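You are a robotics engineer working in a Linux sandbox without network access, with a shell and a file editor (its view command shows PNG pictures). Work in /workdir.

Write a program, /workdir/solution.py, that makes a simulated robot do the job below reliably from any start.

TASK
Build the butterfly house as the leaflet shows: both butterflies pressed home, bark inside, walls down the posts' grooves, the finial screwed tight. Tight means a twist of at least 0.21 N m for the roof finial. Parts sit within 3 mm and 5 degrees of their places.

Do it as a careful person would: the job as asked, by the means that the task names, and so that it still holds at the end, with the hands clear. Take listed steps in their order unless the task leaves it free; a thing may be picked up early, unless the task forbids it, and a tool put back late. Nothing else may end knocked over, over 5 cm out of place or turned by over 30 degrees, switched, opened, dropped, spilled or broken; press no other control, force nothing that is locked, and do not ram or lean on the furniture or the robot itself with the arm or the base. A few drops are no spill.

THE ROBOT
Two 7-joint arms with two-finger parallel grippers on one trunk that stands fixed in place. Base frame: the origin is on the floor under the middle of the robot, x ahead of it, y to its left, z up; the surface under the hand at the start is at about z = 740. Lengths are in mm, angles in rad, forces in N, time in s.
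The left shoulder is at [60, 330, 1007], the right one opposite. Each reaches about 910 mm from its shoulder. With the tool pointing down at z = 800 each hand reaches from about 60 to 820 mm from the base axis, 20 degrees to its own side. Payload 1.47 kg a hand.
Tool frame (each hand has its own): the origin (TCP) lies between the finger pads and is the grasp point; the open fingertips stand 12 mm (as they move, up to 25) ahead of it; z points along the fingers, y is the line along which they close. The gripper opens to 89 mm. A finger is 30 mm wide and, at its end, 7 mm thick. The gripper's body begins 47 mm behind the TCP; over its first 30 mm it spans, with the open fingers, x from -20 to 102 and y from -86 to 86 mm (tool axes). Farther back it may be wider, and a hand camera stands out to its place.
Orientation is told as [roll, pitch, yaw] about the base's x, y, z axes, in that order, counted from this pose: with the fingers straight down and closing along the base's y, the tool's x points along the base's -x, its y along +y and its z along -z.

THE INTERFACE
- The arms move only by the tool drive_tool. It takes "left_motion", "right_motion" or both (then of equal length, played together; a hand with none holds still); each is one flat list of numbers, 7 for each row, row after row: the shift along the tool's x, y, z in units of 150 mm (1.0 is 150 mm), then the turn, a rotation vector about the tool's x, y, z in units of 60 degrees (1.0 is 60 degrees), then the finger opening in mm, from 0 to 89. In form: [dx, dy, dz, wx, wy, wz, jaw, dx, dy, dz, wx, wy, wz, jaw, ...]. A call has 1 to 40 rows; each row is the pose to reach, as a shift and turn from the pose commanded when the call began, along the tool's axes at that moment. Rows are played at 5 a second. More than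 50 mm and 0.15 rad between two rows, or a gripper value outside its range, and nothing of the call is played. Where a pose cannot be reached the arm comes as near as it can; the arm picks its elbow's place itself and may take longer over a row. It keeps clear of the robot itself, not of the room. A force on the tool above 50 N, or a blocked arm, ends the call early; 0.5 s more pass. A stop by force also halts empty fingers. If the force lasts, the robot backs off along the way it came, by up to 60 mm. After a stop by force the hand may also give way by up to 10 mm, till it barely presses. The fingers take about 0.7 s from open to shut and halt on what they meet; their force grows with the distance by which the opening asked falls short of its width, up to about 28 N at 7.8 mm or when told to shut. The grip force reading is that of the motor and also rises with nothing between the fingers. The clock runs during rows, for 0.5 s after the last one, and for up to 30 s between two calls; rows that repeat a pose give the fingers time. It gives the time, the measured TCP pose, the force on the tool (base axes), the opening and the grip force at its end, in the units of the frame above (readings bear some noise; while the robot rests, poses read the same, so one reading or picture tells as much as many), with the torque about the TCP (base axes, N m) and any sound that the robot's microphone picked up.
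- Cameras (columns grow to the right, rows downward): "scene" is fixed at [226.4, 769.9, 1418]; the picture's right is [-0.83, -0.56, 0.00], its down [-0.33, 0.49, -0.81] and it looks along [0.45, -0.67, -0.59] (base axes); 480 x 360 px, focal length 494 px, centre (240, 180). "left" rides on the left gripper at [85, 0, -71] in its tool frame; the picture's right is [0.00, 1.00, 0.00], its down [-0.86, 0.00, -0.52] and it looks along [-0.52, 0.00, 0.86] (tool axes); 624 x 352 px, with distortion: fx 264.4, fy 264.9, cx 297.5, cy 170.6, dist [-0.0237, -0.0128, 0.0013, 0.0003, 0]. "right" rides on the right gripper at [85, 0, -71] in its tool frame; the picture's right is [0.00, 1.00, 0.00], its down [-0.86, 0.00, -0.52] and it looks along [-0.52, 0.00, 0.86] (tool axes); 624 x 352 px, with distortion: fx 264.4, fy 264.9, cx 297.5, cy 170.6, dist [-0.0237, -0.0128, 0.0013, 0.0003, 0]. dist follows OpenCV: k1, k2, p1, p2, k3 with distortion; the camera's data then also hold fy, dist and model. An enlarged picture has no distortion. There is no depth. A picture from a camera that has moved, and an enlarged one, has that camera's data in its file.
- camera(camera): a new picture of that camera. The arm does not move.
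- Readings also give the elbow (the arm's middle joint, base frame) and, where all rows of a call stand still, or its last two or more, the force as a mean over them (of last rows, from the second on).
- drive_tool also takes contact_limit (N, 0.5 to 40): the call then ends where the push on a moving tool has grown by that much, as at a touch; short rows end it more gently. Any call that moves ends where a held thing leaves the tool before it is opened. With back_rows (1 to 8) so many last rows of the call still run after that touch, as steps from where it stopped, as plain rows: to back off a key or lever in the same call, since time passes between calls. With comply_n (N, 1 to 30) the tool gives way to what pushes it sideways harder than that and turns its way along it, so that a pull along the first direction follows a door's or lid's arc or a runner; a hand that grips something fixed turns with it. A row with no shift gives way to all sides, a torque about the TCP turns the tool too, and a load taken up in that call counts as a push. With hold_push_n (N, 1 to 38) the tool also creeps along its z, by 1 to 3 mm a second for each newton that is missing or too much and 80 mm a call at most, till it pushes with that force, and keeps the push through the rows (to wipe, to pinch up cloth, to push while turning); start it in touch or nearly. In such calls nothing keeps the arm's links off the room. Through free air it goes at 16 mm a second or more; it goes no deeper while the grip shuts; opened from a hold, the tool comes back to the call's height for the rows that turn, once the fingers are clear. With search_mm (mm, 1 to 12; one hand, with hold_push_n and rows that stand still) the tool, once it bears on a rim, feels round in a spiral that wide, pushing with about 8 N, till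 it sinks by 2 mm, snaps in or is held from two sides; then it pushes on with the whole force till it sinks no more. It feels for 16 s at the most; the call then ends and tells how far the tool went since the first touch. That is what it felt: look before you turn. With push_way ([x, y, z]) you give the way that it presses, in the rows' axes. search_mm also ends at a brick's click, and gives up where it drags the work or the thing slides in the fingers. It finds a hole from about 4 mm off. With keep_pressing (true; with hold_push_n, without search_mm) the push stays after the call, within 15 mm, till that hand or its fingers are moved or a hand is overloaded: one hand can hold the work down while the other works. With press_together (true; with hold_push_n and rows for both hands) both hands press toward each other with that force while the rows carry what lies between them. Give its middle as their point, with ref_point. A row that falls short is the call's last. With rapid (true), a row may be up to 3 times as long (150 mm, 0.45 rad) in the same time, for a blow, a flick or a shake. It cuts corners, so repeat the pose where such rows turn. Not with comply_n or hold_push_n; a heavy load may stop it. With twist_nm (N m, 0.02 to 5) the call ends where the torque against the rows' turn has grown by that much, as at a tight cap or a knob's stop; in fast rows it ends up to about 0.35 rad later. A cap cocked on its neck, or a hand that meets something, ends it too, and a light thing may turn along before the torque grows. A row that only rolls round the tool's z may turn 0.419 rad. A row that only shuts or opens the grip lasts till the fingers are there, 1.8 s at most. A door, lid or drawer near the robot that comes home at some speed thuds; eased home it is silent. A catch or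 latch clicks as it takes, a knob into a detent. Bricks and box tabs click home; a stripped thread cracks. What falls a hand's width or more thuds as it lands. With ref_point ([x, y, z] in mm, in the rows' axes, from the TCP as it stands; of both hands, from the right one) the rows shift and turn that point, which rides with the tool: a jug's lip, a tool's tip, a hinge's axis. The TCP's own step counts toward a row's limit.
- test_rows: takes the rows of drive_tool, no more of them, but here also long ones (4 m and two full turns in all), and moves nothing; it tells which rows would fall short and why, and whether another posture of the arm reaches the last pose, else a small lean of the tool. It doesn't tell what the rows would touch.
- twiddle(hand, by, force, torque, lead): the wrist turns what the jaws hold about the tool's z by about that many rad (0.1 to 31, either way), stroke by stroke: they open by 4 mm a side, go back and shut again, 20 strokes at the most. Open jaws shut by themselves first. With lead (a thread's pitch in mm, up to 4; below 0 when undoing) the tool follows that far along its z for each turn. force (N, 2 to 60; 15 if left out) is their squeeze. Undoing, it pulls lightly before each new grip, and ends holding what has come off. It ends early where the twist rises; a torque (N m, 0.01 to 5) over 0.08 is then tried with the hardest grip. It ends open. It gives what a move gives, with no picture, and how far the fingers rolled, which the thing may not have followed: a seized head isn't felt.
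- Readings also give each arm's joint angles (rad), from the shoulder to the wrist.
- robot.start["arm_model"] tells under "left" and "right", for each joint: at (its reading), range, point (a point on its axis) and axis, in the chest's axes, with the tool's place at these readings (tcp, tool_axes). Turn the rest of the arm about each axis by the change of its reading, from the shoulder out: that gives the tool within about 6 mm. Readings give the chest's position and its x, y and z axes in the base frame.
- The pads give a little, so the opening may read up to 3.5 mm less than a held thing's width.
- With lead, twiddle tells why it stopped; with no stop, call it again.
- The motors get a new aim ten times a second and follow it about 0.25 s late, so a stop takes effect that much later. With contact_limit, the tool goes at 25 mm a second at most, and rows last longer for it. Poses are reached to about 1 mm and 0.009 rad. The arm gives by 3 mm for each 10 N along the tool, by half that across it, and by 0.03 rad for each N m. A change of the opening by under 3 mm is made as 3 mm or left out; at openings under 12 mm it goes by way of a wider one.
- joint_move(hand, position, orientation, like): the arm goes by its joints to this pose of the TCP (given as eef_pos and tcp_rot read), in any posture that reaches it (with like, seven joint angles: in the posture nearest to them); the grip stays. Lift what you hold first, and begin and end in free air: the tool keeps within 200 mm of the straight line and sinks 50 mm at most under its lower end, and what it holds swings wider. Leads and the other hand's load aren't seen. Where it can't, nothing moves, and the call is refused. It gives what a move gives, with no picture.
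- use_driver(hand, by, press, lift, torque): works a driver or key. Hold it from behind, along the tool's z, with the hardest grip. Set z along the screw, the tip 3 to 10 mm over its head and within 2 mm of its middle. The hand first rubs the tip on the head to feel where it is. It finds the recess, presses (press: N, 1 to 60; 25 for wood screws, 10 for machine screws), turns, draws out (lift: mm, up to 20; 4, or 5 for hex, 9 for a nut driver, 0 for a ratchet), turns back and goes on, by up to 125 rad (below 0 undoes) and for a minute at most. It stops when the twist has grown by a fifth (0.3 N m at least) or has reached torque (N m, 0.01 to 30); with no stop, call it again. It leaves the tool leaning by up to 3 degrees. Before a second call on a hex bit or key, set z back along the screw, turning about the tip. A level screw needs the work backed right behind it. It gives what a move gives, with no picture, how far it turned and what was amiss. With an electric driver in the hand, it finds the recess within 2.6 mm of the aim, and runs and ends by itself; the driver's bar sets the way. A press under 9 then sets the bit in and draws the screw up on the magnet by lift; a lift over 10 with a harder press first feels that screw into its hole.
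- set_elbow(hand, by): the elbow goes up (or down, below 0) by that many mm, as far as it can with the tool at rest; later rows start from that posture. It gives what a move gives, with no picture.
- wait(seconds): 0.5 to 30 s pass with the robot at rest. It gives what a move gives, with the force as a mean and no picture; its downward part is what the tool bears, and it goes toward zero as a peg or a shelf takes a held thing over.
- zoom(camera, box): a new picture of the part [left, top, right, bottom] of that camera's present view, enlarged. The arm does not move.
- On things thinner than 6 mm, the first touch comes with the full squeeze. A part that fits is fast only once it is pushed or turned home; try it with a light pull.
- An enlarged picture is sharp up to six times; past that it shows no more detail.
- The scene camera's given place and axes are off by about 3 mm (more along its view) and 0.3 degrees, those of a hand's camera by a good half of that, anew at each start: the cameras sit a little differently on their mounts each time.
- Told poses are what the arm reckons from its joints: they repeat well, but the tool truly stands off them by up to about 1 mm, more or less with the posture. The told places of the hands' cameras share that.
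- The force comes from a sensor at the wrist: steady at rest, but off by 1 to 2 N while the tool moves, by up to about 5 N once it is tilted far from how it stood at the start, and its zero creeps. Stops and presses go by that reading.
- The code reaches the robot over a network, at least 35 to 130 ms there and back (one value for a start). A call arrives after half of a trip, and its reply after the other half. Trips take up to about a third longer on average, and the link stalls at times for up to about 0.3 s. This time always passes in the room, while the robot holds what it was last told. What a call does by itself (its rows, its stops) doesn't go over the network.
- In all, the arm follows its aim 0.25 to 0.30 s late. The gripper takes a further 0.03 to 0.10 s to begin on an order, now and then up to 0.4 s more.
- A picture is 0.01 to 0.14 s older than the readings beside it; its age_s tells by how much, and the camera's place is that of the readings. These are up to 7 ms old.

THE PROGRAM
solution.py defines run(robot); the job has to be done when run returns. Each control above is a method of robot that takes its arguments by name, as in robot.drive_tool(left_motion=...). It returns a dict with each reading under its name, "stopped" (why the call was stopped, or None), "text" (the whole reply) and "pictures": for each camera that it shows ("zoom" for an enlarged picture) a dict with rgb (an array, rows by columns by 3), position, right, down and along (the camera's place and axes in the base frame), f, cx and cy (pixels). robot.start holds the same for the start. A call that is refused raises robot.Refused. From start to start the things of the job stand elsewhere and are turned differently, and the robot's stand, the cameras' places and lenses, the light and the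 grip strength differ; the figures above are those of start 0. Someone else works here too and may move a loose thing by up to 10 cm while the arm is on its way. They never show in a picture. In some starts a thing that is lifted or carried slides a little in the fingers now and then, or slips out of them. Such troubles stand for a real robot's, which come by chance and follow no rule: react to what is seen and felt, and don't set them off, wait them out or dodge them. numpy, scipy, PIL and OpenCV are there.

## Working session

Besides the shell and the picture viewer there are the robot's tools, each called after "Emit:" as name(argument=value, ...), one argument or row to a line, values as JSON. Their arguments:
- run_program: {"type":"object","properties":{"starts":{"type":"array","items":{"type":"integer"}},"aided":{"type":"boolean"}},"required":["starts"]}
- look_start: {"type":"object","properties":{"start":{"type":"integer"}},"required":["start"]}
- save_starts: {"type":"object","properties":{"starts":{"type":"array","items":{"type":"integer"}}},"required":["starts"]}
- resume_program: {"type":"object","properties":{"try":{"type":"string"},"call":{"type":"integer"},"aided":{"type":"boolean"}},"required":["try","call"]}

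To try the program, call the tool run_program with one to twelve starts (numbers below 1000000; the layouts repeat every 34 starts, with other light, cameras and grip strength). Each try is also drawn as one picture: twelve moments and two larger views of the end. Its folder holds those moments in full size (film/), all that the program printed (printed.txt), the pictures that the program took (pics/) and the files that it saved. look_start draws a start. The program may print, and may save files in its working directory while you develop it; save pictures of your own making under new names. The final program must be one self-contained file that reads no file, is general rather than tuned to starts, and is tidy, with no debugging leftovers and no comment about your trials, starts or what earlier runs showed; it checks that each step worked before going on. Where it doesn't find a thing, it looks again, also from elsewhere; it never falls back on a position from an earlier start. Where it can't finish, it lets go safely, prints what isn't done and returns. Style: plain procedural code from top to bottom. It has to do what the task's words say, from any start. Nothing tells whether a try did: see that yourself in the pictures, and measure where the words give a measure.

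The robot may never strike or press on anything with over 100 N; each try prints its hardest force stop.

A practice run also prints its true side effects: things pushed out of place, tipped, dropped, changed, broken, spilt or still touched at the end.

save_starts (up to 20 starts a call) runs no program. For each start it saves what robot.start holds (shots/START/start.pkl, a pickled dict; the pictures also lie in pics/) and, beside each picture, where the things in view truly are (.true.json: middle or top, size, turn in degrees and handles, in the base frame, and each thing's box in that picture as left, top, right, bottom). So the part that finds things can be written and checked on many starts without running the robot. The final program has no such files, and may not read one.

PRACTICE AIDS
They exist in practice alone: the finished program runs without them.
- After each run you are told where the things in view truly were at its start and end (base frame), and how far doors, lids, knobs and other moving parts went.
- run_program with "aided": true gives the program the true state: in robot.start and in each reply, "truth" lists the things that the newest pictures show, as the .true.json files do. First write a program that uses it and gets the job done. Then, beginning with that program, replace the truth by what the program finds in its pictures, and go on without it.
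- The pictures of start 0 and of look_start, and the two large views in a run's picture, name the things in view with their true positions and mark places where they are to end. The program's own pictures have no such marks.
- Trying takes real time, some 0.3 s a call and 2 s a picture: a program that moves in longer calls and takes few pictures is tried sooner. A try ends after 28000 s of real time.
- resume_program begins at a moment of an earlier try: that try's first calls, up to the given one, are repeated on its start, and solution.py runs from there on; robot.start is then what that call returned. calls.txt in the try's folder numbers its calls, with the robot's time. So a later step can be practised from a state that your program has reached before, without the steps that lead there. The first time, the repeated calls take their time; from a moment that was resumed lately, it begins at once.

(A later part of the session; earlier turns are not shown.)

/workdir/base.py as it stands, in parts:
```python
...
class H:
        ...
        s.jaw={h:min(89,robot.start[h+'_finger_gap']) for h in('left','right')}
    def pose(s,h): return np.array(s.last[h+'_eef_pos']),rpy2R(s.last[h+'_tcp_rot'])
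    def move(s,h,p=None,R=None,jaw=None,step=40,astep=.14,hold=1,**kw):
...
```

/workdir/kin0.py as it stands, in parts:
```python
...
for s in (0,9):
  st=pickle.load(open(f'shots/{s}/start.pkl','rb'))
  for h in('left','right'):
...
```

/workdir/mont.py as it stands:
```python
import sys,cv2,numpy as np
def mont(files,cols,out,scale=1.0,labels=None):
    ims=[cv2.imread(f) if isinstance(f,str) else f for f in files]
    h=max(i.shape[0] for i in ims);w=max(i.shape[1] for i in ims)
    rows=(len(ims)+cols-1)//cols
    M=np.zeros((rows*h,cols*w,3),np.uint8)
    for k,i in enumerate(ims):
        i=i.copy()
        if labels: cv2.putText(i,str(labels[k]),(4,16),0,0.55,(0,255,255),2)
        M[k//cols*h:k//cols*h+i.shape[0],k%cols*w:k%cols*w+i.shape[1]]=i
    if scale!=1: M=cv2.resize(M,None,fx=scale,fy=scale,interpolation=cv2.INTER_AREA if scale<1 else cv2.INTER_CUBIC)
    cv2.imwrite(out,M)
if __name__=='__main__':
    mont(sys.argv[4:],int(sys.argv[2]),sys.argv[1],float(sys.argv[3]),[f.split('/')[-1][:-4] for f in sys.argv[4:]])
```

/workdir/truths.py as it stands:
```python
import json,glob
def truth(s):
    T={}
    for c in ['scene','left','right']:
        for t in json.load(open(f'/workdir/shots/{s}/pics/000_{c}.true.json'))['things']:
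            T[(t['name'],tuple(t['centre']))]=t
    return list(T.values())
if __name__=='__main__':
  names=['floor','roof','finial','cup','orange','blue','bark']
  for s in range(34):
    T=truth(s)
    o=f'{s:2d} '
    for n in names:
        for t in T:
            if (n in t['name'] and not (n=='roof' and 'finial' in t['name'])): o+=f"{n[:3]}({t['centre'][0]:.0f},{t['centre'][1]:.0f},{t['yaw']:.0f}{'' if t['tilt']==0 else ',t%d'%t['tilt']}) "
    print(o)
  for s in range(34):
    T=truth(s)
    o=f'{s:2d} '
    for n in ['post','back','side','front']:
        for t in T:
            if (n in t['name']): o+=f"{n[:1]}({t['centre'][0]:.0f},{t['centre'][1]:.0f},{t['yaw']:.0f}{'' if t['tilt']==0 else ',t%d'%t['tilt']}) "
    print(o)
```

View /workdir/tmp/a.png

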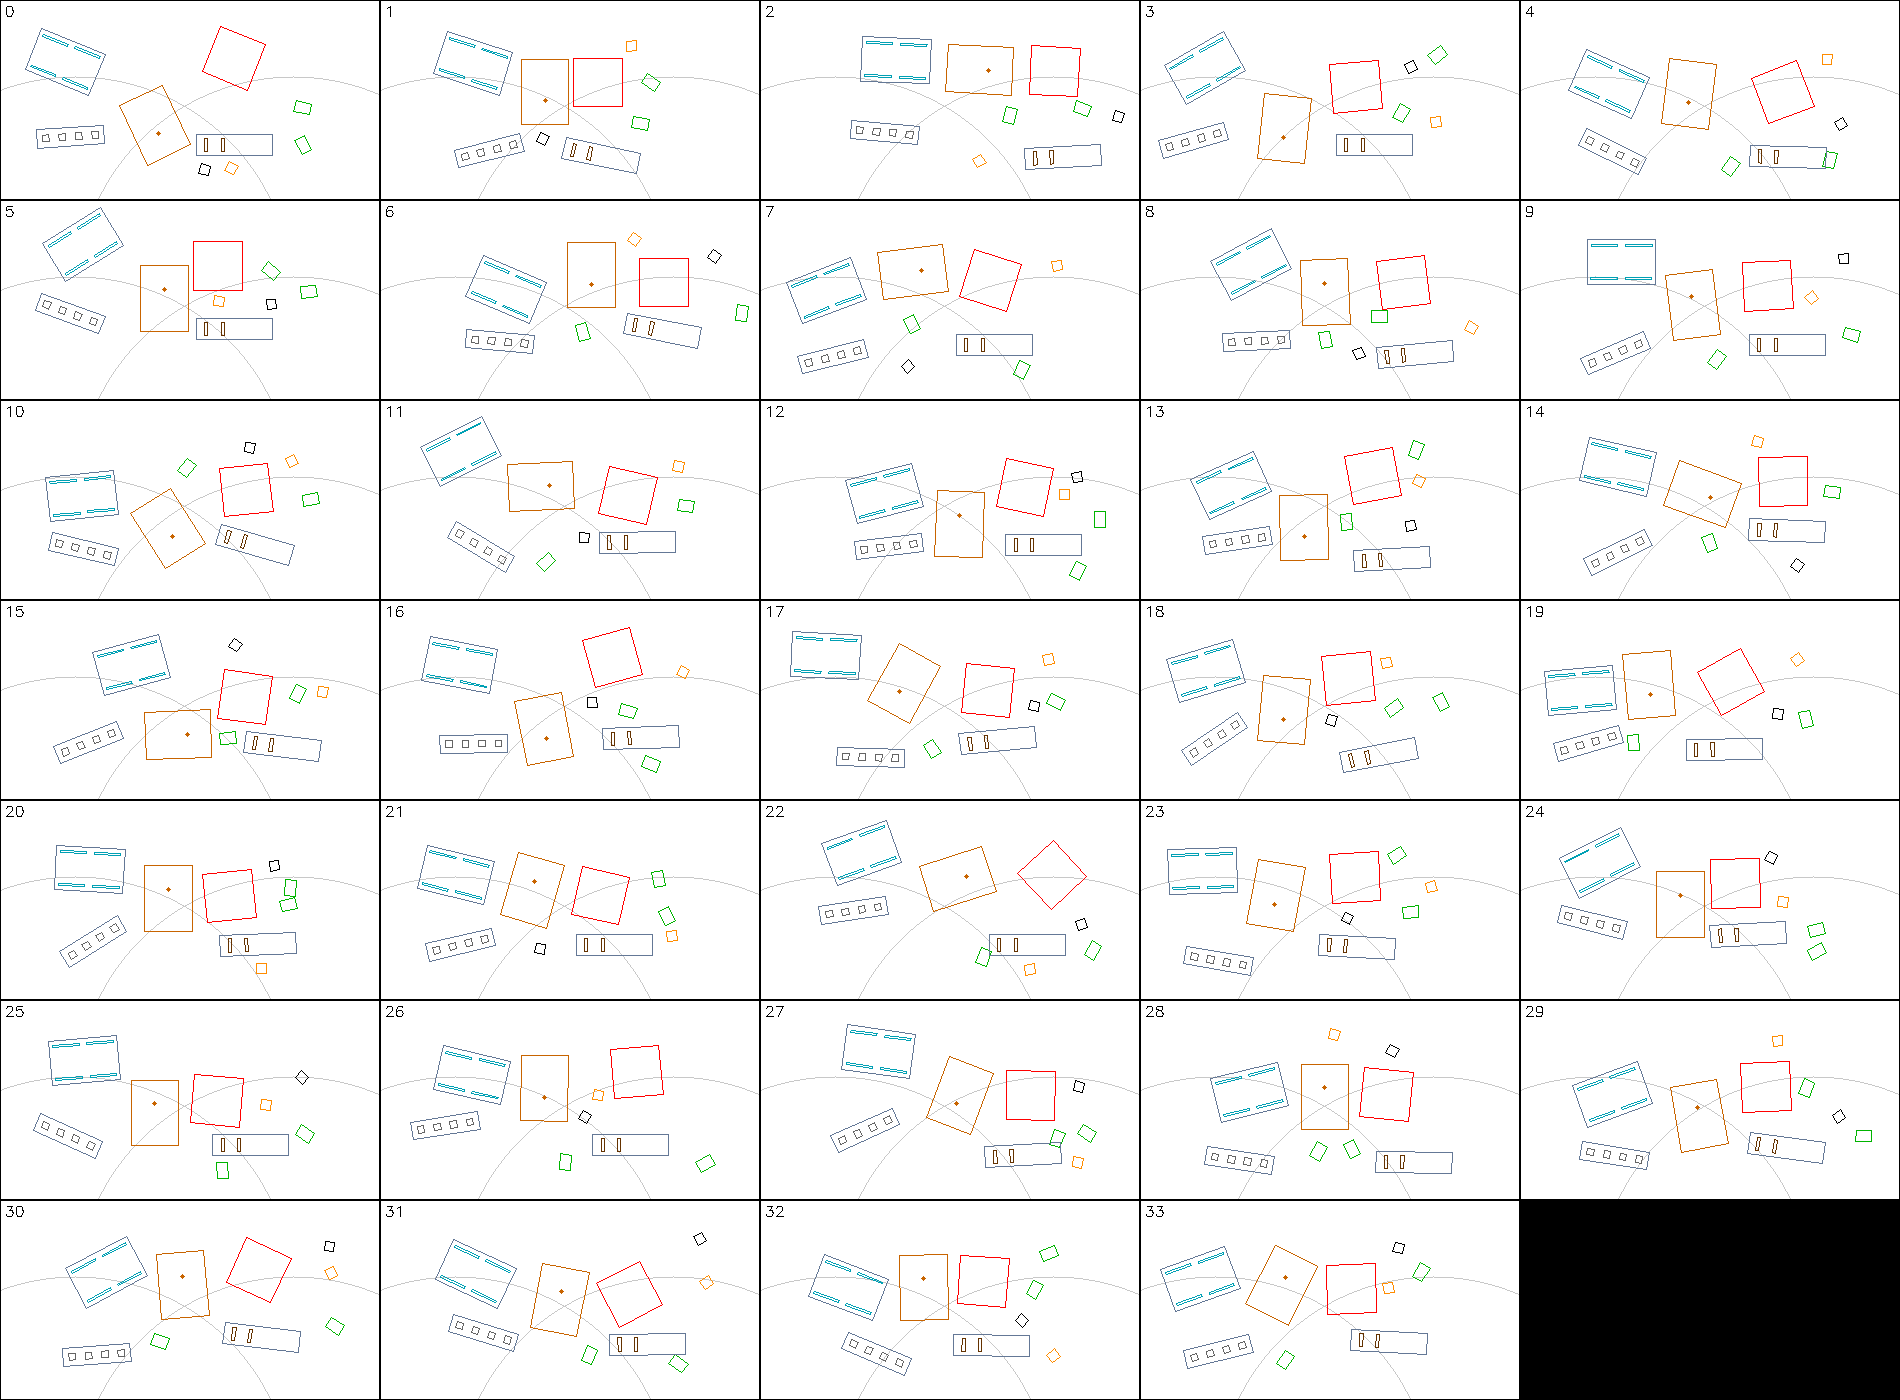

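```bash
cd /workdir
cat > kin.py <<'E'
import numpy as np
from scipy.spatial.transform import Rotation as Rot
D=np.pi/180
X,Y,Z=np.eye(3)
R0=np.diag([-1.,1,-1])
def rot(v): return Rot.from_rotvec(v).as_matrix()
def rpy2R(r): return Rot.from_euler('xyz',r).as_matrix()@R0
def R2rpy(R): return Rot.from_matrix(R@R0).as_euler('xyz')
SH={'left':np.array([60,330,1007.]),'right':np.array([60,-330,1007.])}
SG={'left':np.array([-1,1,-1,1,-1,1,-1.]),'right':np.ones(7)}
LO=np.array([-3.054,-2.024,-3.054,-.05,-3.054,-1.658,-3.054]);HI=np.array([3.054,2.059,3.054,3.159,3.054,3.106,3.054])
def Rz(a):
    c,s=np.cos(a),np.sin(a);o=np.zeros_like(c)
    return np.stack([c,-s,o,s,c,o,o,o,o+1],-1).reshape(np.shape(a)+(3,3))
def Ry(a):
    c,s=np.cos(a),np.sin(a);o=np.zeros_like(c)
    return np.stack([c,o,s,o,o+1,o,-s,o,c],-1).reshape(np.shape(a)+(3,3))
UP=np.array([52.5,0,293.]);FO=np.array([-77.5,0,342.5]);WR=np.array([-76,0,97.])
FLIP=np.diag([-1.,-1,1])
def fk(h,q):
    q=np.asarray(q)*SG[h]
    R3=Rz(q[...,0])@Ry(q[...,1])@Rz(q[...,2]);E=SH[h]+R3@UP
    R4=R3@Ry(q[...,3]);W=E+R4@FO
    R6=R4@Rz(q[...,4])@Ry(q[...,5]);F=W+R6@WR
    R=R6@Rz(q[...,6])@FLIP
    return F+150*R[...,2],R,dict(R3=R3,E=E,R4=R4,W=W,R6=R6,F=F)
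def ik(h,p,R,n=180):
    q7=np.linspace(-3.0,3.0,n)
    R6=R@FLIP@Rz(-q7);W=p-150*R[:,2]-R6@WR-SH[h]
    d=np.linalg.norm(W,axis=1);a,b=np.linalg.norm(UP),np.linalg.norm(FO)
    c=(d*d-a*a-b*b)/(2*a*b);ok=np.abs(c)<1
    q7,R6,W,d,c=q7[ok],R6[ok],W[ok],d[ok],c[ok]
    q4=np.arccos(c)+np.arctan2(52.5,293)+np.arctan2(77.5,342.5)
    w4=UP@Ry(q4)+FO
    w6=np.einsum('nij,ni->nj',R6,W)
    c=w4[:,2]/np.hypot(w6[:,0],w6[:,2]);ok=np.abs(c)<1
    q7,R6,q4,w4,w6,c=[np.concatenate([v[ok]]*2) for v in(q7,R6,q4,w4,w6,c)]
    sg=np.repeat([1,-1],ok.sum())
    q6=-np.arctan2(w6[:,0],w6[:,2])+sg*np.arccos(c)
    w5=np.einsum('nij,nj->ni',Ry(q6),w6)
    q5=np.arctan2(w4[:,1],w4[:,0])-np.arctan2(w5[:,1],w5[:,0])
    R3=R6@Ry(-q6)@Rz(-q5)@Ry(-q4)
    q1=np.arctan2(R3[:,1,2],R3[:,0,2]);q2=np.arccos(np.clip(R3[:,2,2],-1,1));q3=np.arctan2(R3[:,2,1],-R3[:,2,0])
    Q=np.r_[np.c_[q1,q2,q3,q4,q5,q6,q7],np.c_[q1+np.pi,-q2,q3+np.pi,q4,q5,q6,q7]]
    Q=((Q+np.pi)%(2*np.pi)-np.pi)*SG[h]
    return Q[((Q>LO)&(Q<HI)).all(1)]
if __name__=='__main__':
    import pickle,time
    np.set_printoptions(precision=3,suppress=True,linewidth=160)
    for s in(0,9):
        st=pickle.load(open(f'shots/{s}/start.pkl','rb'))
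        for h in SH:
            q=st[h+'_joint angles'];p,R,_=fk(h,q)
            print(p,st[h+'_eef_pos'],R2rpy(R),_['E'],st[h+'_elbow'])
            t=time.time();Q=ik(h,p,R);print(time.time()-t,len(Q),np.abs(fk(h,Q)[0]-p).max(),np.abs(fk(h,Q)[1]-R).max(),Q[np.argmin(np.abs(Q-q).max(1))],q)
E
python3 kin.py
```

```text
[ 466.038  261.352 1001.236] [466.7, 261.4, 1001.6] [-0.002 -0.001  0.   ] [  94.902  471.765 1266.403] [95.2, 472.0, 1265.9]
0.0006184577941894531 211 7.389644451905042e-13 1.7850846668887588e-15 [ 1.494 -0.579 -1.097  2.139 -0.524  1.327 -2.531] [1.487, -0.572, -1.094, 2.14, -0.518, 1.323, -2.536]
[ 427.192 -178.366 1052.82 ] [427.2, -178.6, 1052.7] [ 0.    -0.003 -0.   ] [  87.711 -437.623 1283.143] [88.1, -437.9, 1282.9]
0.0004200935363769531 208 6.821210263296962e-13 1.6598864210209952e-15 [ 1.445 -0.47  -0.851  2.069 -0.354  1.404 -2.43 ] [1.457, -0.476, -0.859, 2.068, -0.361, 1.407, -2.424]
[ 436.536  152.614 1064.132] [436.5, 152.9, 1064.2] [-0.001 -0.003 -0.004] [  56.364  348.884 1304.044] [56.0, 349.1, 1304.1]
0.0003802776336669922 194 6.821210263296962e-13 1.4563003580825296e-15 [ 0.675 -0.222 -0.209  1.991 -0.047  1.365 -2.665] [0.702, -0.223, -0.232, 1.991, -0.052, 1.365, -2.66]
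[ 488.193 -298.074 1002.084] [487.7, -296.9, 1001.9] [ 0.001 -0.001 -0.003] [  83.53  -428.859 1286.783] [84.3, -428.9, 1287.3]
0.00038814544677734375 205 7.389644451905042e-13 1.6683703030206942e-15 [ 1.319 -0.388 -1.095  2.094 -0.362  1.251 -2.765] [1.326, -0.393, -1.1, 2.094, -0.367, 1.253, -2.761]
```

```bash
cd /workdir; cat > base.py <<'E'
import sys; sys.path.insert(0,'/workdir')
import time,os,pickle
from kin import *
np.set_printoptions(precision=2,suppress=True,linewidth=160)
CAM=np.array([85,0,-71.])
def toolR(head,tilt,spin=0):
    "tool z tilted from straight down toward heading; spin 0: camera behind"
    return Rz(np.array(head*D))@Ry(np.array(-tilt*D))@R0@Rz(np.array(spin*D))
class H:
    def __init__(s,robot):
        s.r=robot; s.last=robot.start
        s.jaw={h:min(89,max(0,robot.start[h+'_finger_gap'])) for h in('left','right')}
        s.n=0
    def pose(s,h): return np.array(s.last[h+'_eef_pos']),rpy2R(s.last[h+'_tcp_rot'])
    def rep(s,w,h,p,R,t):
        q,Q=s.pose(h);L=s.last
        print(w,h[0],np.round(p,1),'err',np.round(q-p,1),np.round(Rot.from_matrix(R.T@Q).as_rotvec()/D,1),L['stopped'],'F',L[h+'_ft_force'],'gap',L[h+'_finger_gap'],L[h+'_finger_force'],'t',L['t'],'real %.1f'%(time.time()-t),'q',np.array(L[h+'_joint angles']),[ (k,v) for k,v in L.items() if not k.startswith(('left_','right_','chest','left joints','right joints')) and k not in('t','text','stopped','pictures','truth')])
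    def move(s,h,p=None,R=None,jaw=None,step=40,astep=.14,hold=1,**kw):
        p0,Ra=s.pose(h)
        p=p0 if p is None else np.array(p,float); R=Ra if R is None else R
        if jaw is not None: s.jaw[h]=jaw
        d=Ra.T@(p-p0); w=Rot.from_matrix(Ra.T@R).as_rotvec()
        n=int(max(1,np.ceil(np.linalg.norm(d)/step),np.ceil(np.linalg.norm(w)/astep)))
        rows=[]
        for k in list(range(1,n+1))+[n]*hold: rows+=list(d*k/n/150)+list(w*k/n/(60*D))+[s.jaw[h]]
        t=time.time()
        s.last=s.r.drive_tool(**{h+'_motion':[float(x) for x in rows]},**kw)
        s.rep('move',h,p,R,t)
        return s.last
    def rel(s,h,d,**kw): return s.move(h,s.pose(h)[0]+d,**kw)
    def grip(s,h,jaw,hold=2):
        s.jaw[h]=jaw;t=time.time()
        s.last=s.r.drive_tool(**{h+'_motion':[0,0,0,0,0,0,jaw]*hold})
        s.rep('grip',h,*s.pose(h),t)
    def go(s,h,p,R):
        p=np.array(p,float);Q=ik(h,p,R)
        if not len(Q): print('NO IK',p);return False
        q0=np.array(s.last[h+'_joint angles']);E=fk(h,Q)[2]['E']
        c=np.linalg.norm(Q-q0,axis=1)-E[:,2]/100+5*np.maximum(0,np.maximum(Q-HI,LO-Q)+.2).sum(1)
        q=Q[np.argmin(c)];t=time.time()
        try: s.last=s.r.joint_move(hand=h,position=[float(x) for x in p],orientation=[float(x) for x in R2rpy(R)],like=[float(x) for x in q])
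        except s.r.Refused as e: print('refused',e,q);return False
        s.rep('go',h,p,R,t);print('    like',q);return True
    def zoom(s,cam,P,z):
        if cam=='scene':
            c=s.r.start['pictures']['scene'];pos,A,f,cx,cy,w,hh=c['position'],np.array([c['right'],c['down'],c['along']]),c['f'],c['cx'],c['cy'],480,360
        else:
            c=s.r.start['pictures'][cam];p,R=s.pose(cam);pos=p+R@CAM;A=np.array([[0,1,0],[-.855,0,-.518],[-.518,0,.855]])@R.T;f,cx,cy,w,hh=c['f'],c['cx'],c['cy'],624,352
        d=A@(np.array(P,float)-pos);u=cx+f*d[0]/d[2];v=cy+f*d[1]/d[2]
        a,b=w/z/2,hh/z/2
        u=np.clip(u,a,w-a);v=np.clip(v,b,hh-b)
        r=s.r.zoom(camera=cam,box=[float(u-a),float(v-b),float(u+a),float(v+b)])
        s.n+=1;print('zoom',s.n,cam,P,z)
        return r['pictures']['zoom']
    def aim(s,h,P,dist,head,off,inview=15):
        "camera looks at P, its ray off deg from straight down toward heading; ray lies inview deg from the tool's z"
        R=toolR(head,off-inview);ray=toolR(head,off)[:,2]
        return s.go(h,np.array(P)-dist*ray-R@CAM,R)
E
cat > solution.py <<'E'
import sys; sys.path.insert(0,'/workdir')
from base import *
def run(robot):
    h=H(robot)
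    h.move('right',[380,-380,1100])
    F=np.array([570,90,760.]);u=np.array([np.cos(115*D),np.sin(115*D),0]);v=np.cross(Z,u)
    h.go('left',[480,250,1080],toolR(0,0))
    for head in(-30,25,-90):
        if h.aim('left',F,390,head,12,14):
            h.zoom('left',F,2.0)
            for a,b in((0,-65),(0,-15),(0,25),(0,70)): h.zoom('left',F+a*u+b*v,4)
    # posts
    P=np.array([536,346,910.])
    if h.aim('left',P,220,4,10,14):
        h.zoom('left',P,2)
        for p in([531,421,910],[534,371,910],[538,321,910],[541,271,910]): h.zoom('left',p,6)
    if h.aim('left',[536,346,830],300,4,55,25):
        h.zoom('left',[536,346,830],1.5);h.zoom('left',[536,346,770],3);h.zoom('left',[536,346,900],4)
    W=np.array([716,380,830.])
    if h.aim('left',W,350,-22,40,25):
        h.zoom('left',W,1.5);h.zoom('left',[697,332,880],4);h.zoom('left',[697,332,780],4);h.zoom('left',[735,429,880],4);h.zoom('left',[735,429,780],4)
    h.go('left',[400,450,1080],toolR(0,0))
    for P,zs in(([510,-90,870],(2,4)),([510,-190,755],(2,)),([624,-358,752],(6,)),([510,-359,752],(6,)),([440,-141,754],(6,)),([436,-60,754],(6,))):
        if h.aim('right',P,330,10,5,10):
            for z in zs: h.zoom('right',P,z)
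    if h.aim('right',[773,-149,780],330,10,35,20):
        h.zoom('right',[773,-149,780],2.5);h.zoom('right',[773,-149,809],6)
    # leaflet
    if h.aim('right',[900,-100,900],450,10,65,30):
        h.zoom('right',[900,-100,900],1);h.zoom('right',[900,-100,900],1.5);h.zoom('right',[860,-220,820],4)
E
```

```text
(no output)
```

Emit:
run_program(
  starts=[0],
)

```text
start 0: the program ran to its end; ended at 40 s after 57 calls; force stops 0; side effects: none; picture: runs/006_start0/film.png
truly, at the start (base frame, mm): butterfly house floor middle [570.0, 90.0, 862.0], turned 115.0 degrees; grooved corner post middle [531.0, 421.0, 829.0], turned 94.0 degrees; grooved corner post middle [534.0, 371.0, 829.0], turned 94.0 degrees; grooved corner post middle [538.0, 321.0, 829.0], turned -176.0 degrees; grooved corner post middle [541.0, 271.0, 829.0], turned -176.0 degrees; plain back wall middle [828.0, 392.0, 821.0], turned -112.0 degrees; one-slot side wall middle [735.0, 429.0, 821.0], turned -112.0 degrees; one-slot side wall middle [790.0, 295.0, 821.0], turned -112.0 degrees; three-slot front wall middle [697.0, 332.0, 821.0], turned -112.0 degrees; bark strip middle [510.0, -65.0, 810.0], turned -90.0 degrees; bark strip middle [510.0, -115.0, 810.0], turned -90.0 degrees; butterfly house roof middle [773.0, -149.0, 774.0], turned -22.0 degrees; copper nectar cup middle [440.0, -141.0, 754.0], turned 152.0 degrees; roof finial middle [436.0, -60.0, 754.0], turned -103.0 degrees; orange stem butterfly middle [624.0, -358.0, 752.0], turned -104.0 degrees; blue stem butterfly middle [510.0, -359.0, 752.0], turned -152.0 degrees
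truly, at the end (base frame, mm): butterfly house floor middle [570.0, 90.0, 862.0], turned 115.0 degrees; grooved corner post middle [531.0, 421.0, 829.0], turned 94.0 degrees; grooved corner post middle [534.0, 371.0, 829.0], turned 94.0 degrees; grooved corner post middle [538.0, 321.0, 829.0], turned -176.0 degrees; grooved corner post middle [541.0, 271.0, 829.0], turned -176.0 degrees; plain back wall middle [828.0, 392.0, 821.0], turned -112.0 degrees; one-slot side wall middle [735.0, 429.0, 821.0], turned -112.0 degrees; one-slot side wall middle [790.0, 295.0, 821.0], turned -112.0 degrees; three-slot front wall middle [697.0, 332.0, 821.0], turned -112.0 degrees; bark strip middle [510.0, -65.0, 810.0], turned -90.0 degrees; bark strip middle [510.0, -115.0, 810.0], turned -90.0 degrees; butterfly house roof middle [773.0, -149.0, 774.0], turned -22.0 degrees; copper nectar cup middle [440.0, -141.0, 754.0], turned 152.0 degrees; roof finial middle [436.0, -60.0, 754.0], turned -103.0 degrees; orange stem butterfly middle [624.0, -358.0, 752.0], turned -104.0 degrees; blue stem butterfly middle [510.0, -359.0, 752.0], turned -152.0 degrees
left [697, 332, 880] 4
zoom 26 left [697, 332, 780] 4
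zoom 27 left [735, 429, 880] 4
zoom 28 left [735, 429, 780] 4
go l [ 400.  450. 1080.] err [-0.4 -1.2  0.3] [ 0.2 -0.2  0. ] None F [-0.1, -0.1, 0.2] gap 88.8 0.0 t 23.6 real 1.2 q [ 2.12  0.48 -2.62  2.1   0.24  1.47  2.57] []
    like [ 2.28  0.44 -2.73  2.1   0.17  1.45  2.63]
go r [ 559.   -81.4 1120.6] err [ 0.4  0.3 -0.4] [-0.1 -0.  -0.3] None F [-0.1, 0.2, 0.2] gap 88.8 0.2 t 26.0 real 2.2 q [ 0.45  0.45 -0.01  0.98  0.03  1.79 -2.87] []
    like [ 0.47  0.45 -0.02  0.98  0.03  1.8  -2.87]
zoom 29 right [510, -90, 870] 2
zoom 30 right [510, -90, 870] 4
go r [ 559.  -181.4 1005.6] err [-0.5  0.4 -0.1] [ 0.2  0.1 -0. ] None F [-0.1, 0.5, 0.3] gap 88.8 0.0 t 27.9 real 1.6 q [-0.43  0.32  0.85  1.63 -0.22  1.39 -2.87] []
    like [-0.45  0.32  0.86  1.63 -0.22  1.39 -2.87]
zoom 31 right [510, -190, 755] 2
go r [ 673.  -349.4 1002.6] err [-0.5  1.3 -0.1] [-0.  -0.1  0. ] None F [-0.2, 0.2, 0.2] gap 88.8 0.1 t 30.1 real 2.0 q [-0.58  0.84  1.1   1.06 -0.72  1.69 -3.01] []
    like [-0.59  0.87  1.15  1.04 -0.76  1.71 -3.  ]
zoom 32 right [624, -358, 752] 6
go r [ 559.  -350.4 1002.6] err [ 0.2 -1.3 -0.1] [-0.1 -0.1  0.1] None F [-0.1, 0.0, 0.3] gap 88.8 0.0 t 32.5 real 2.0 q [-1.2   0.68  1.55  1.7  -0.66  1.54 -2.88] []
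    like [-1.19  0.7   1.56  1.7  -0.68  1.55 -2.87]
zoom 33 right [510, -359, 752] 6
go r [ 489.  -132.4 1004.6] err [ 0.9 -1.  -0.6] [-0.2 -0.  -0.1] None F [-0.1, 0.2, 0.4] gap 88.8 0.1 t 34.5 real 1.7 q [-0.9   0.36  1.5   1.84 -0.33  1.37 -2.63] []
    like [-0.9   0.35  1.5   1.84 -0.32  1.37 -2.63]
zoom 34 right [440, -141, 754] 6
go r [ 485.   -51.4 1004.6] err [-0.1 -0.7 -0.2] [-0.2 -0.  -0.1] None F [-0.1, 0.2, 0.2] gap 88.8 0.1 t 36.6 real 1.8 q [-0.45  0.38  1.2   1.7  -0.31  1.38 -2.51] []
    like [-0.45  0.39  1.21  1.69 -0.32  1.39 -2.5 ]
zoom 35 right [436, -60, 754] 6
go r [ 685.5 -164.4 1003.7] err [-0.3  1.1  0.3] [ 0.1  0.1 -0.2] None F [0.0, -0.2, -0.5] gap 88.8 0.0 t 38.6 real 1.7 q [-0.39  0.54  0.87  1.47 -0.52  1.08 -2.76] []
    like [-0.38  0.54  0.86  1.48 -0.51  1.07 -2.77]
zoom 36 right [773, -149, 780] 2.5
zoom 37 right [773, -149, 809] 6
go r [ 607.  -151.7 1080.8] err [-0.4  1.7  0.7] [0.  0.1 0. ] None F [-0.3, -0.8, -1.9] gap 88.8 0.1 t 40.3 real 1.5 q [-0.05 -0.09  0.38  2.05 -0.11  0.57 -2.91] []
    like [ 0.03 -0.09  0.3   2.06 -0.12  0.57 -2.9 ]
zoom 38 right [900, -100, 900] 1
zoom 39 right [900, -100, 900] 1.5
zoom 40 right [860, -220, 820] 4
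```

```bash
cd /workdir; ls runs; cat runs/006_start0/printed.txt | cut -c1-260
```

```text
002_start1
004_start9
005_start9
006_start0
move r [ 380. -380. 1100.] err [-0.5 -0.2 -0.2] [-0.1 -0.1 -0. ] None F [0.0, 0.1, 0.1] gap 88.8 0.0 t 2.0 real 1.7 q [ 1.13 -0.9  -0.75  2.1  -0.57  1.75 -2.65] []
go l [ 480.  250. 1080.] err [0.4 0.9 0.3] [ 0.1 -0.2 -0.1] None F [-0.1, -0.1, -0.1] gap 88.8 0.2 t 3.0 real 0.9 q [ 1.53 -0.47 -1.07  1.89 -0.41  1.5  -2.6 ] []
    like [ 1.48 -0.43 -1.05  1.89 -0.37  1.49 -2.63]
go l [ 571.2   89.3 1067.6] err [ 0.3 -0.4 -0.6] [-0.3  0.2  0.1] None F [0.2, 0.0, -0.3] gap 88.8 0.1 t 5.2 real 1.9 q [ 2.77 -0.75 -1.74  1.24 -0.74  1.74 -2.81] []
    like [ 2.77 -0.72 -1.78  1.25 -0.69  1.71 -2.83]
zoom 1 left [570.  90. 760.] 2.0
zoom 2 left [628.91 117.47 760.  ] 4
zoom 3 left [583.59  96.34 760.  ] 4
zoom 4 left [547.34  79.43 760.  ] 4
zoom 5 left [506.56  60.42 760.  ] 4
go l [ 571.3   90.6 1067.6] err [-0.4  0.1  0. ] [-0.1  0.   0. ] None F [0.0, -0.1, 0.1] gap 88.8 0.0 t 7.2 real 1.6 q [ 2.79 -0.59 -1.96  1.29 -0.51  1.61 -1.96] []
    like [ 2.82 -0.55 -2.04  1.29 -0.45  1.59 -1.99]
zoom 6 left [570.  90. 760.] 2.0
zoom 7 left [628.91 117.47 760.  ] 4
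zoom 8 left [583.59  96.34 760.  ] 4
zoom 9 left [547.34  79.43 760.  ] 4
zoom 10 left [506.56  60.42 760.  ] 4
go l [ 570.    88.6 1067.6] err [-0.3 -0.4  0.1] [-0.2  0.2 -0.1] None F [0.3, -0.3, 0.1] gap 88.8 0.1 t 13.0 real 4.7 q [ 2.85 -0.53 -2.04  1.31 -0.5   1.59  2.31] []
    like [ 2.86 -0.52 -2.07  1.31 -0.48  1.59  2.3 ]
zoom 11 left [570.  90. 760.] 2.0
zoom 12 left [628.91 117.47 760.  ] 4
zoom 13 left [583.59  96.34 760.  ] 4
zoom 14 left [547.34  79.43 760.  ] 4
zoom 15 left [506.56  60.42 760.  ] 4
go l [ 577.5  348.9 1049.9] err [-0.1  0.2 -1. ] [ 0.   0.  -0.1] None F [0.1, -0.2, 0.1] gap 88.8 0.0 t 16.2 real 2.7 q [ 0.98  0.51 -1.34  1.53  0.47  1.57  2.84] []
    like [ 0.98  0.52 -1.36  1.52  0.49  1.57  2.83]
zoom 16 left [536. 346. 910.] 2
zoom 17 left [531, 421, 910] 6
zoom 18 left [534, 371, 910] 6
zoom 19 left [538, 321, 910] 6
zoom 20 left [541, 271, 910] 6
go l [399.7 336.5 983.1] err [-0.2 -0.3 -0.5] [ 0.1 -0.2 -0. ] None F [-0.3, 0.3, 0.4] gap 88.8 0.1 t 19.0 real 2.6 q [ 2.55  1.02 -2.56  2.85  0.76  0.79  2.65] []
    like [ 2.64  0.98 -2.64  2.85  0.65  0.74  2.73]
zoom 21 left [536, 346, 830] 1.5
zoom 22 left [536, 346, 770] 3
zoom 23 left [536, 346, 900] 4
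go l [ 600.6  426.6 1051.5] err [-0.2 -1.  -0.2] [ 0.1 -0.  -0.2] None F [-0.3, -0.2, 0.2] gap 88.8 0.1 t 21.9 real 2.4 q [ 2.23 -0.08 -2.44  1.79  0.1   1.07  2.51] []
    like [ 2.32 -0.08 -2.53  1.79  0.12  1.07  2.5 ]
zoom 24 left [716. 380. 830.] 1.5
zoom 25 left [697, 332, 880] 4
zoom 26 left [697, 332, 780] 4
zoom 27 left [735, 429, 880] 4
zoom 28 left [735, 429, 780] 4
go l [ 400.  450. 1080.] err [-0.4 -1.2  0.3] [ 0.2 -0.2  0. ] None F [-0.1, -0.1, 0.2] gap 88.8 0.0 t 23.6 real 1.2 q [ 2.12  0.48 -2.62  2.1   0.24  1.47  2.57] []
    like [ 2.28  0.44 -2.73  2.1   0.17  1.45  2.63]
go r [ 559.   -81.4 1120.6] err [ 0.4  0.3 -0.4] [-0.1 -0.  -0.3] None F [-0.1, 0.2, 0.2] gap 88.8 0.2 t 26.0 real 2.2 q [ 0.45  0.45 -0.01  0.98  0.03  1.79 -2.87] []
    like [ 0.47  0.45 -0.02  0.98  0.03  1.8  -2.87]
zoom 29 right [510, -90, 870] 2
zoom 30 right [510, -90, 870] 4
go r [ 559.  -181.4 1005.6] err [-0.5  0.4 -0.1] [ 0.2  0.1 -0. ] None F [-0.1, 0.5, 0.3] gap 88.8 0.0 t 27.9 real 1.6 q [-0.43  0.32  0.85  1.63 -0.22  1.39 -2.87] []
    like [-0.45  0.32  0.86  1.63 -0.22  1.39 -2.87]
zoom 31 right [510, -190, 755] 2
go r [ 673.  -349.4 1002.6] err [-0.5  1.3 -0.1] [-0.  -0.1  0. ] None F [-0.2, 0.2, 0.2] gap 88.8 0.1 t 30.1 real 2.0 q [-0.58  0.84  1.1   1.06 -0.72  1.69 -3.01] []
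    like [-0.59  0.87  1.15  1.04 -0.76  1.71 -3.  ]
zoom 32 right [624, -358, 752] 6
go r [ 559.  -350.4 1002.6] err [ 0.2 -1.3 -0.1] [-0.1 -0.1  0.1] None F [-0.1, 0.0, 0.3] gap 88.8 0.0 t 32.5 real 2.0 q [-1.2   0.68  1.55  1.7  -0.66  1.54 -2.88] []
    like [-1.19  0.7   1.56  1.7  -0.68  1.55 -2.87]
zoom 33 right [510, -359, 752] 6
go r [ 489.  -132.4 1004.6] err [ 0.9 -1.  -0.6] [-0.2 -0.  -0.1] None F [-0.1, 0.2, 0.4] gap 88.8 0.1 t 34.5 real 1.7 q [-0.9   0.36  1.5   1.84 -0.33  1.37 -2.63] []
    like [-0.9   0.35  1.5   1.84 -0.32  1.37 -2.63]
zoom 34 right [440, -141, 754] 6
go r [ 485.   -51.4 1004.6] err [-0.1 -0.7 -0.2] [-0.2 -0.  -0.1] None F [-0.1, 0.2, 0.2] gap 88.8 0.1 t 36.6 real 1.8 q [-0.45  0.38  1.2   1.7  -0.31  1.38 -2.51] []
    like [-0.45  0.39  1.21  1.69 -0.32  1.39 -2.5 ]
zoom 35 right [436, -60, 754] 6
go r [ 685.5 -164.4 1003.7] err [-0.3  1.1  0.3] [ 0.1  0.1 -0.2] None F [0.0, -0.2, -0.5] gap 88.8 0.0 t 38.6 real 1.7 q [-0.39  0.54  0.87  1.47 -0.52  1.08 -2.76] []
    like [-0.38  0.54  0.86  1.48 -0.51  1.07 -2.77]
zoom 36 right [773, -149, 780] 2.5
zoom 37 right [773, -149, 809] 6
go r [ 607.  -151.7 1080.8] err [-0.4  1.7  0.7] [0.  0.1 0. ] None F [-0.3, -0.8, -1.9] gap 88.8 0.1 t 40.3 real 1.5 q [-0.05 -0.09  0.38  2.05 -0.11  0.57 -2.91] []
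    like [ 0.03 -0.09  0.3   2.06 -0.12  0.57 -2.9 ]
zoom 38 right [900, -100, 900] 1
zoom 39 right [900, -100, 900] 1.5
zoom 40 right [860, -220, 820] 4
```

```bash
cd /workdir; P=runs/006_start0/pics; python3 mont.py tmp/a.png 3 1 $P/00[1-6]_zoom.png $P/01[16789]_zoom.png $P/02[0-3]_zoom.png;  python3 mont.py tmp/b.png 3 1 $P/02[4-9]_zoom.png $P/03[0-9]_zoom.png $P/040_zoom.png
```

```text
[ WARN:0@0.090] global loadsave.cpp:275 findDecoder imread_('runs/006_start0/pics/040_zoom.png'): can't open/read file: check file path/integrity
Traceback (most recent call last):
  File "/workdir/mont.py", line 14, in <module>
    mont(sys.argv[4:],int(sys.argv[2]),sys.argv[1],float(sys.argv[3]),[f.split('/')[-1][:-4] for f in sys.argv[4:]])
    ~~~~^^^^^^^^^^^^^^^^^^^^^^^^^^^^^^^^^^^^^^^^^^^^^^^^^^^^^^^^^^^^^^^^^^^^^^^^^^^^^^^^^^^^^^^^^^^^^^^^^^^^^^^^^^^^
  File "/workdir/mont.py", line 4, in mont
    h=max(i.shape[0] for i in ims);w=max(i.shape[1] for i in ims)
  File "/workdir/mont.py", line 4, in <genexpr>
    h=max(i.shape[0] for i in ims);w=max(i.shape[1] for i in ims)
          ^^^^^^^
AttributeError: 'NoneType' object has no attribute 'shape'
```

View /workdir/tmp/a.png

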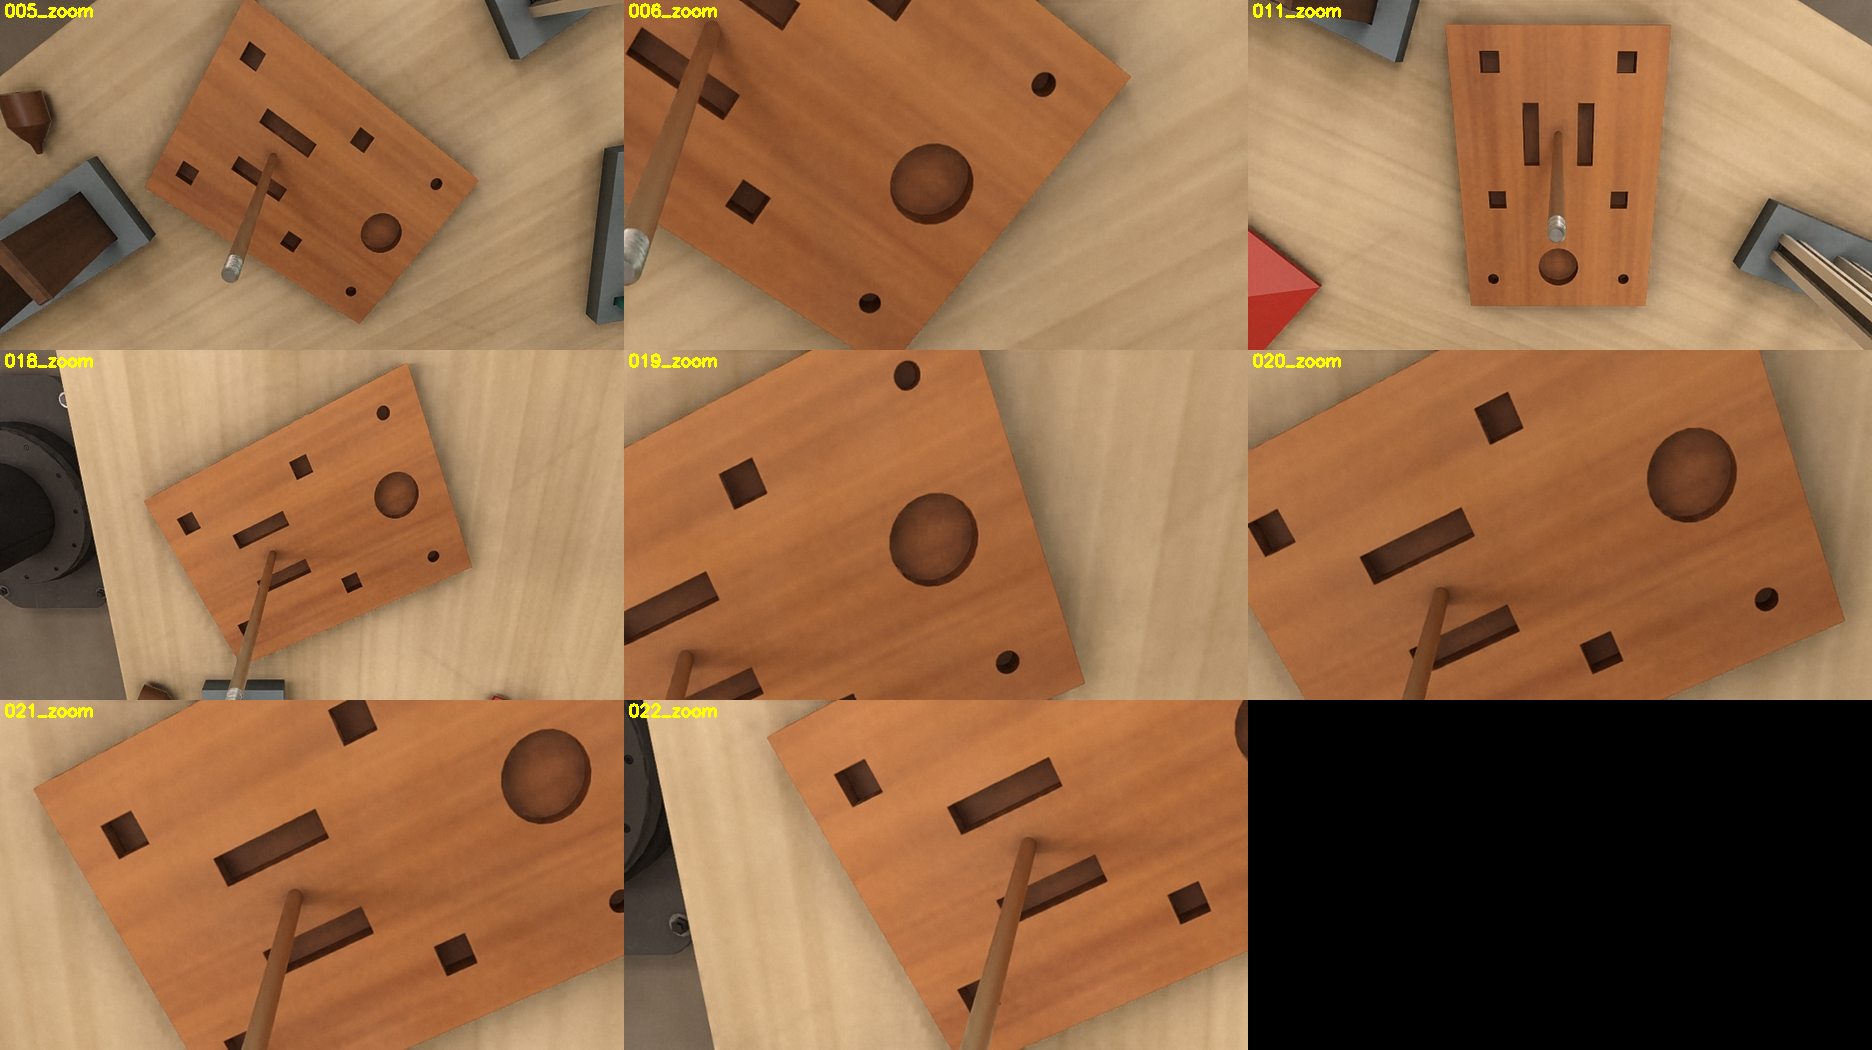

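View /workdir/tmp/b.png

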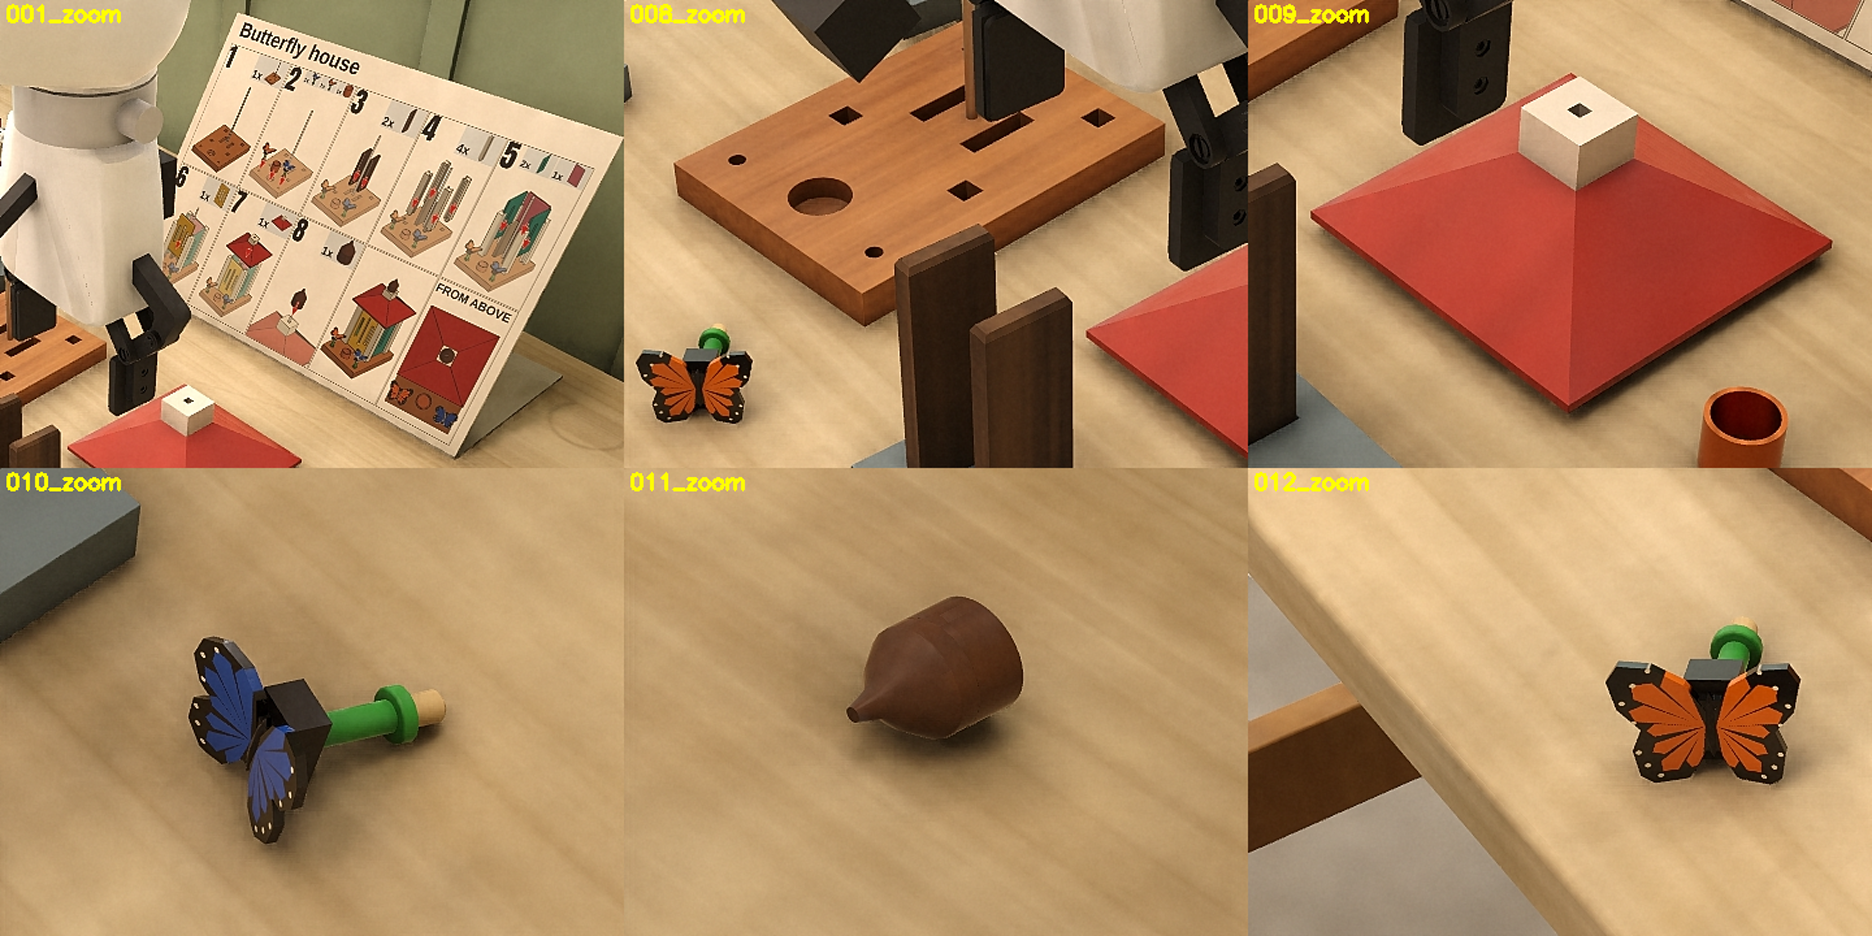

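```bash
cd /workdir; P=runs/006_start0/pics; F=($(ls $P/*zoom.png)); echo ${#F[@]}; python3 mont.py tmp/a.png 3 1 ${F[@]:15:12};  python3 mont.py tmp/b.png 3 1 ${F[@]:28:12}
```

```text
40
```

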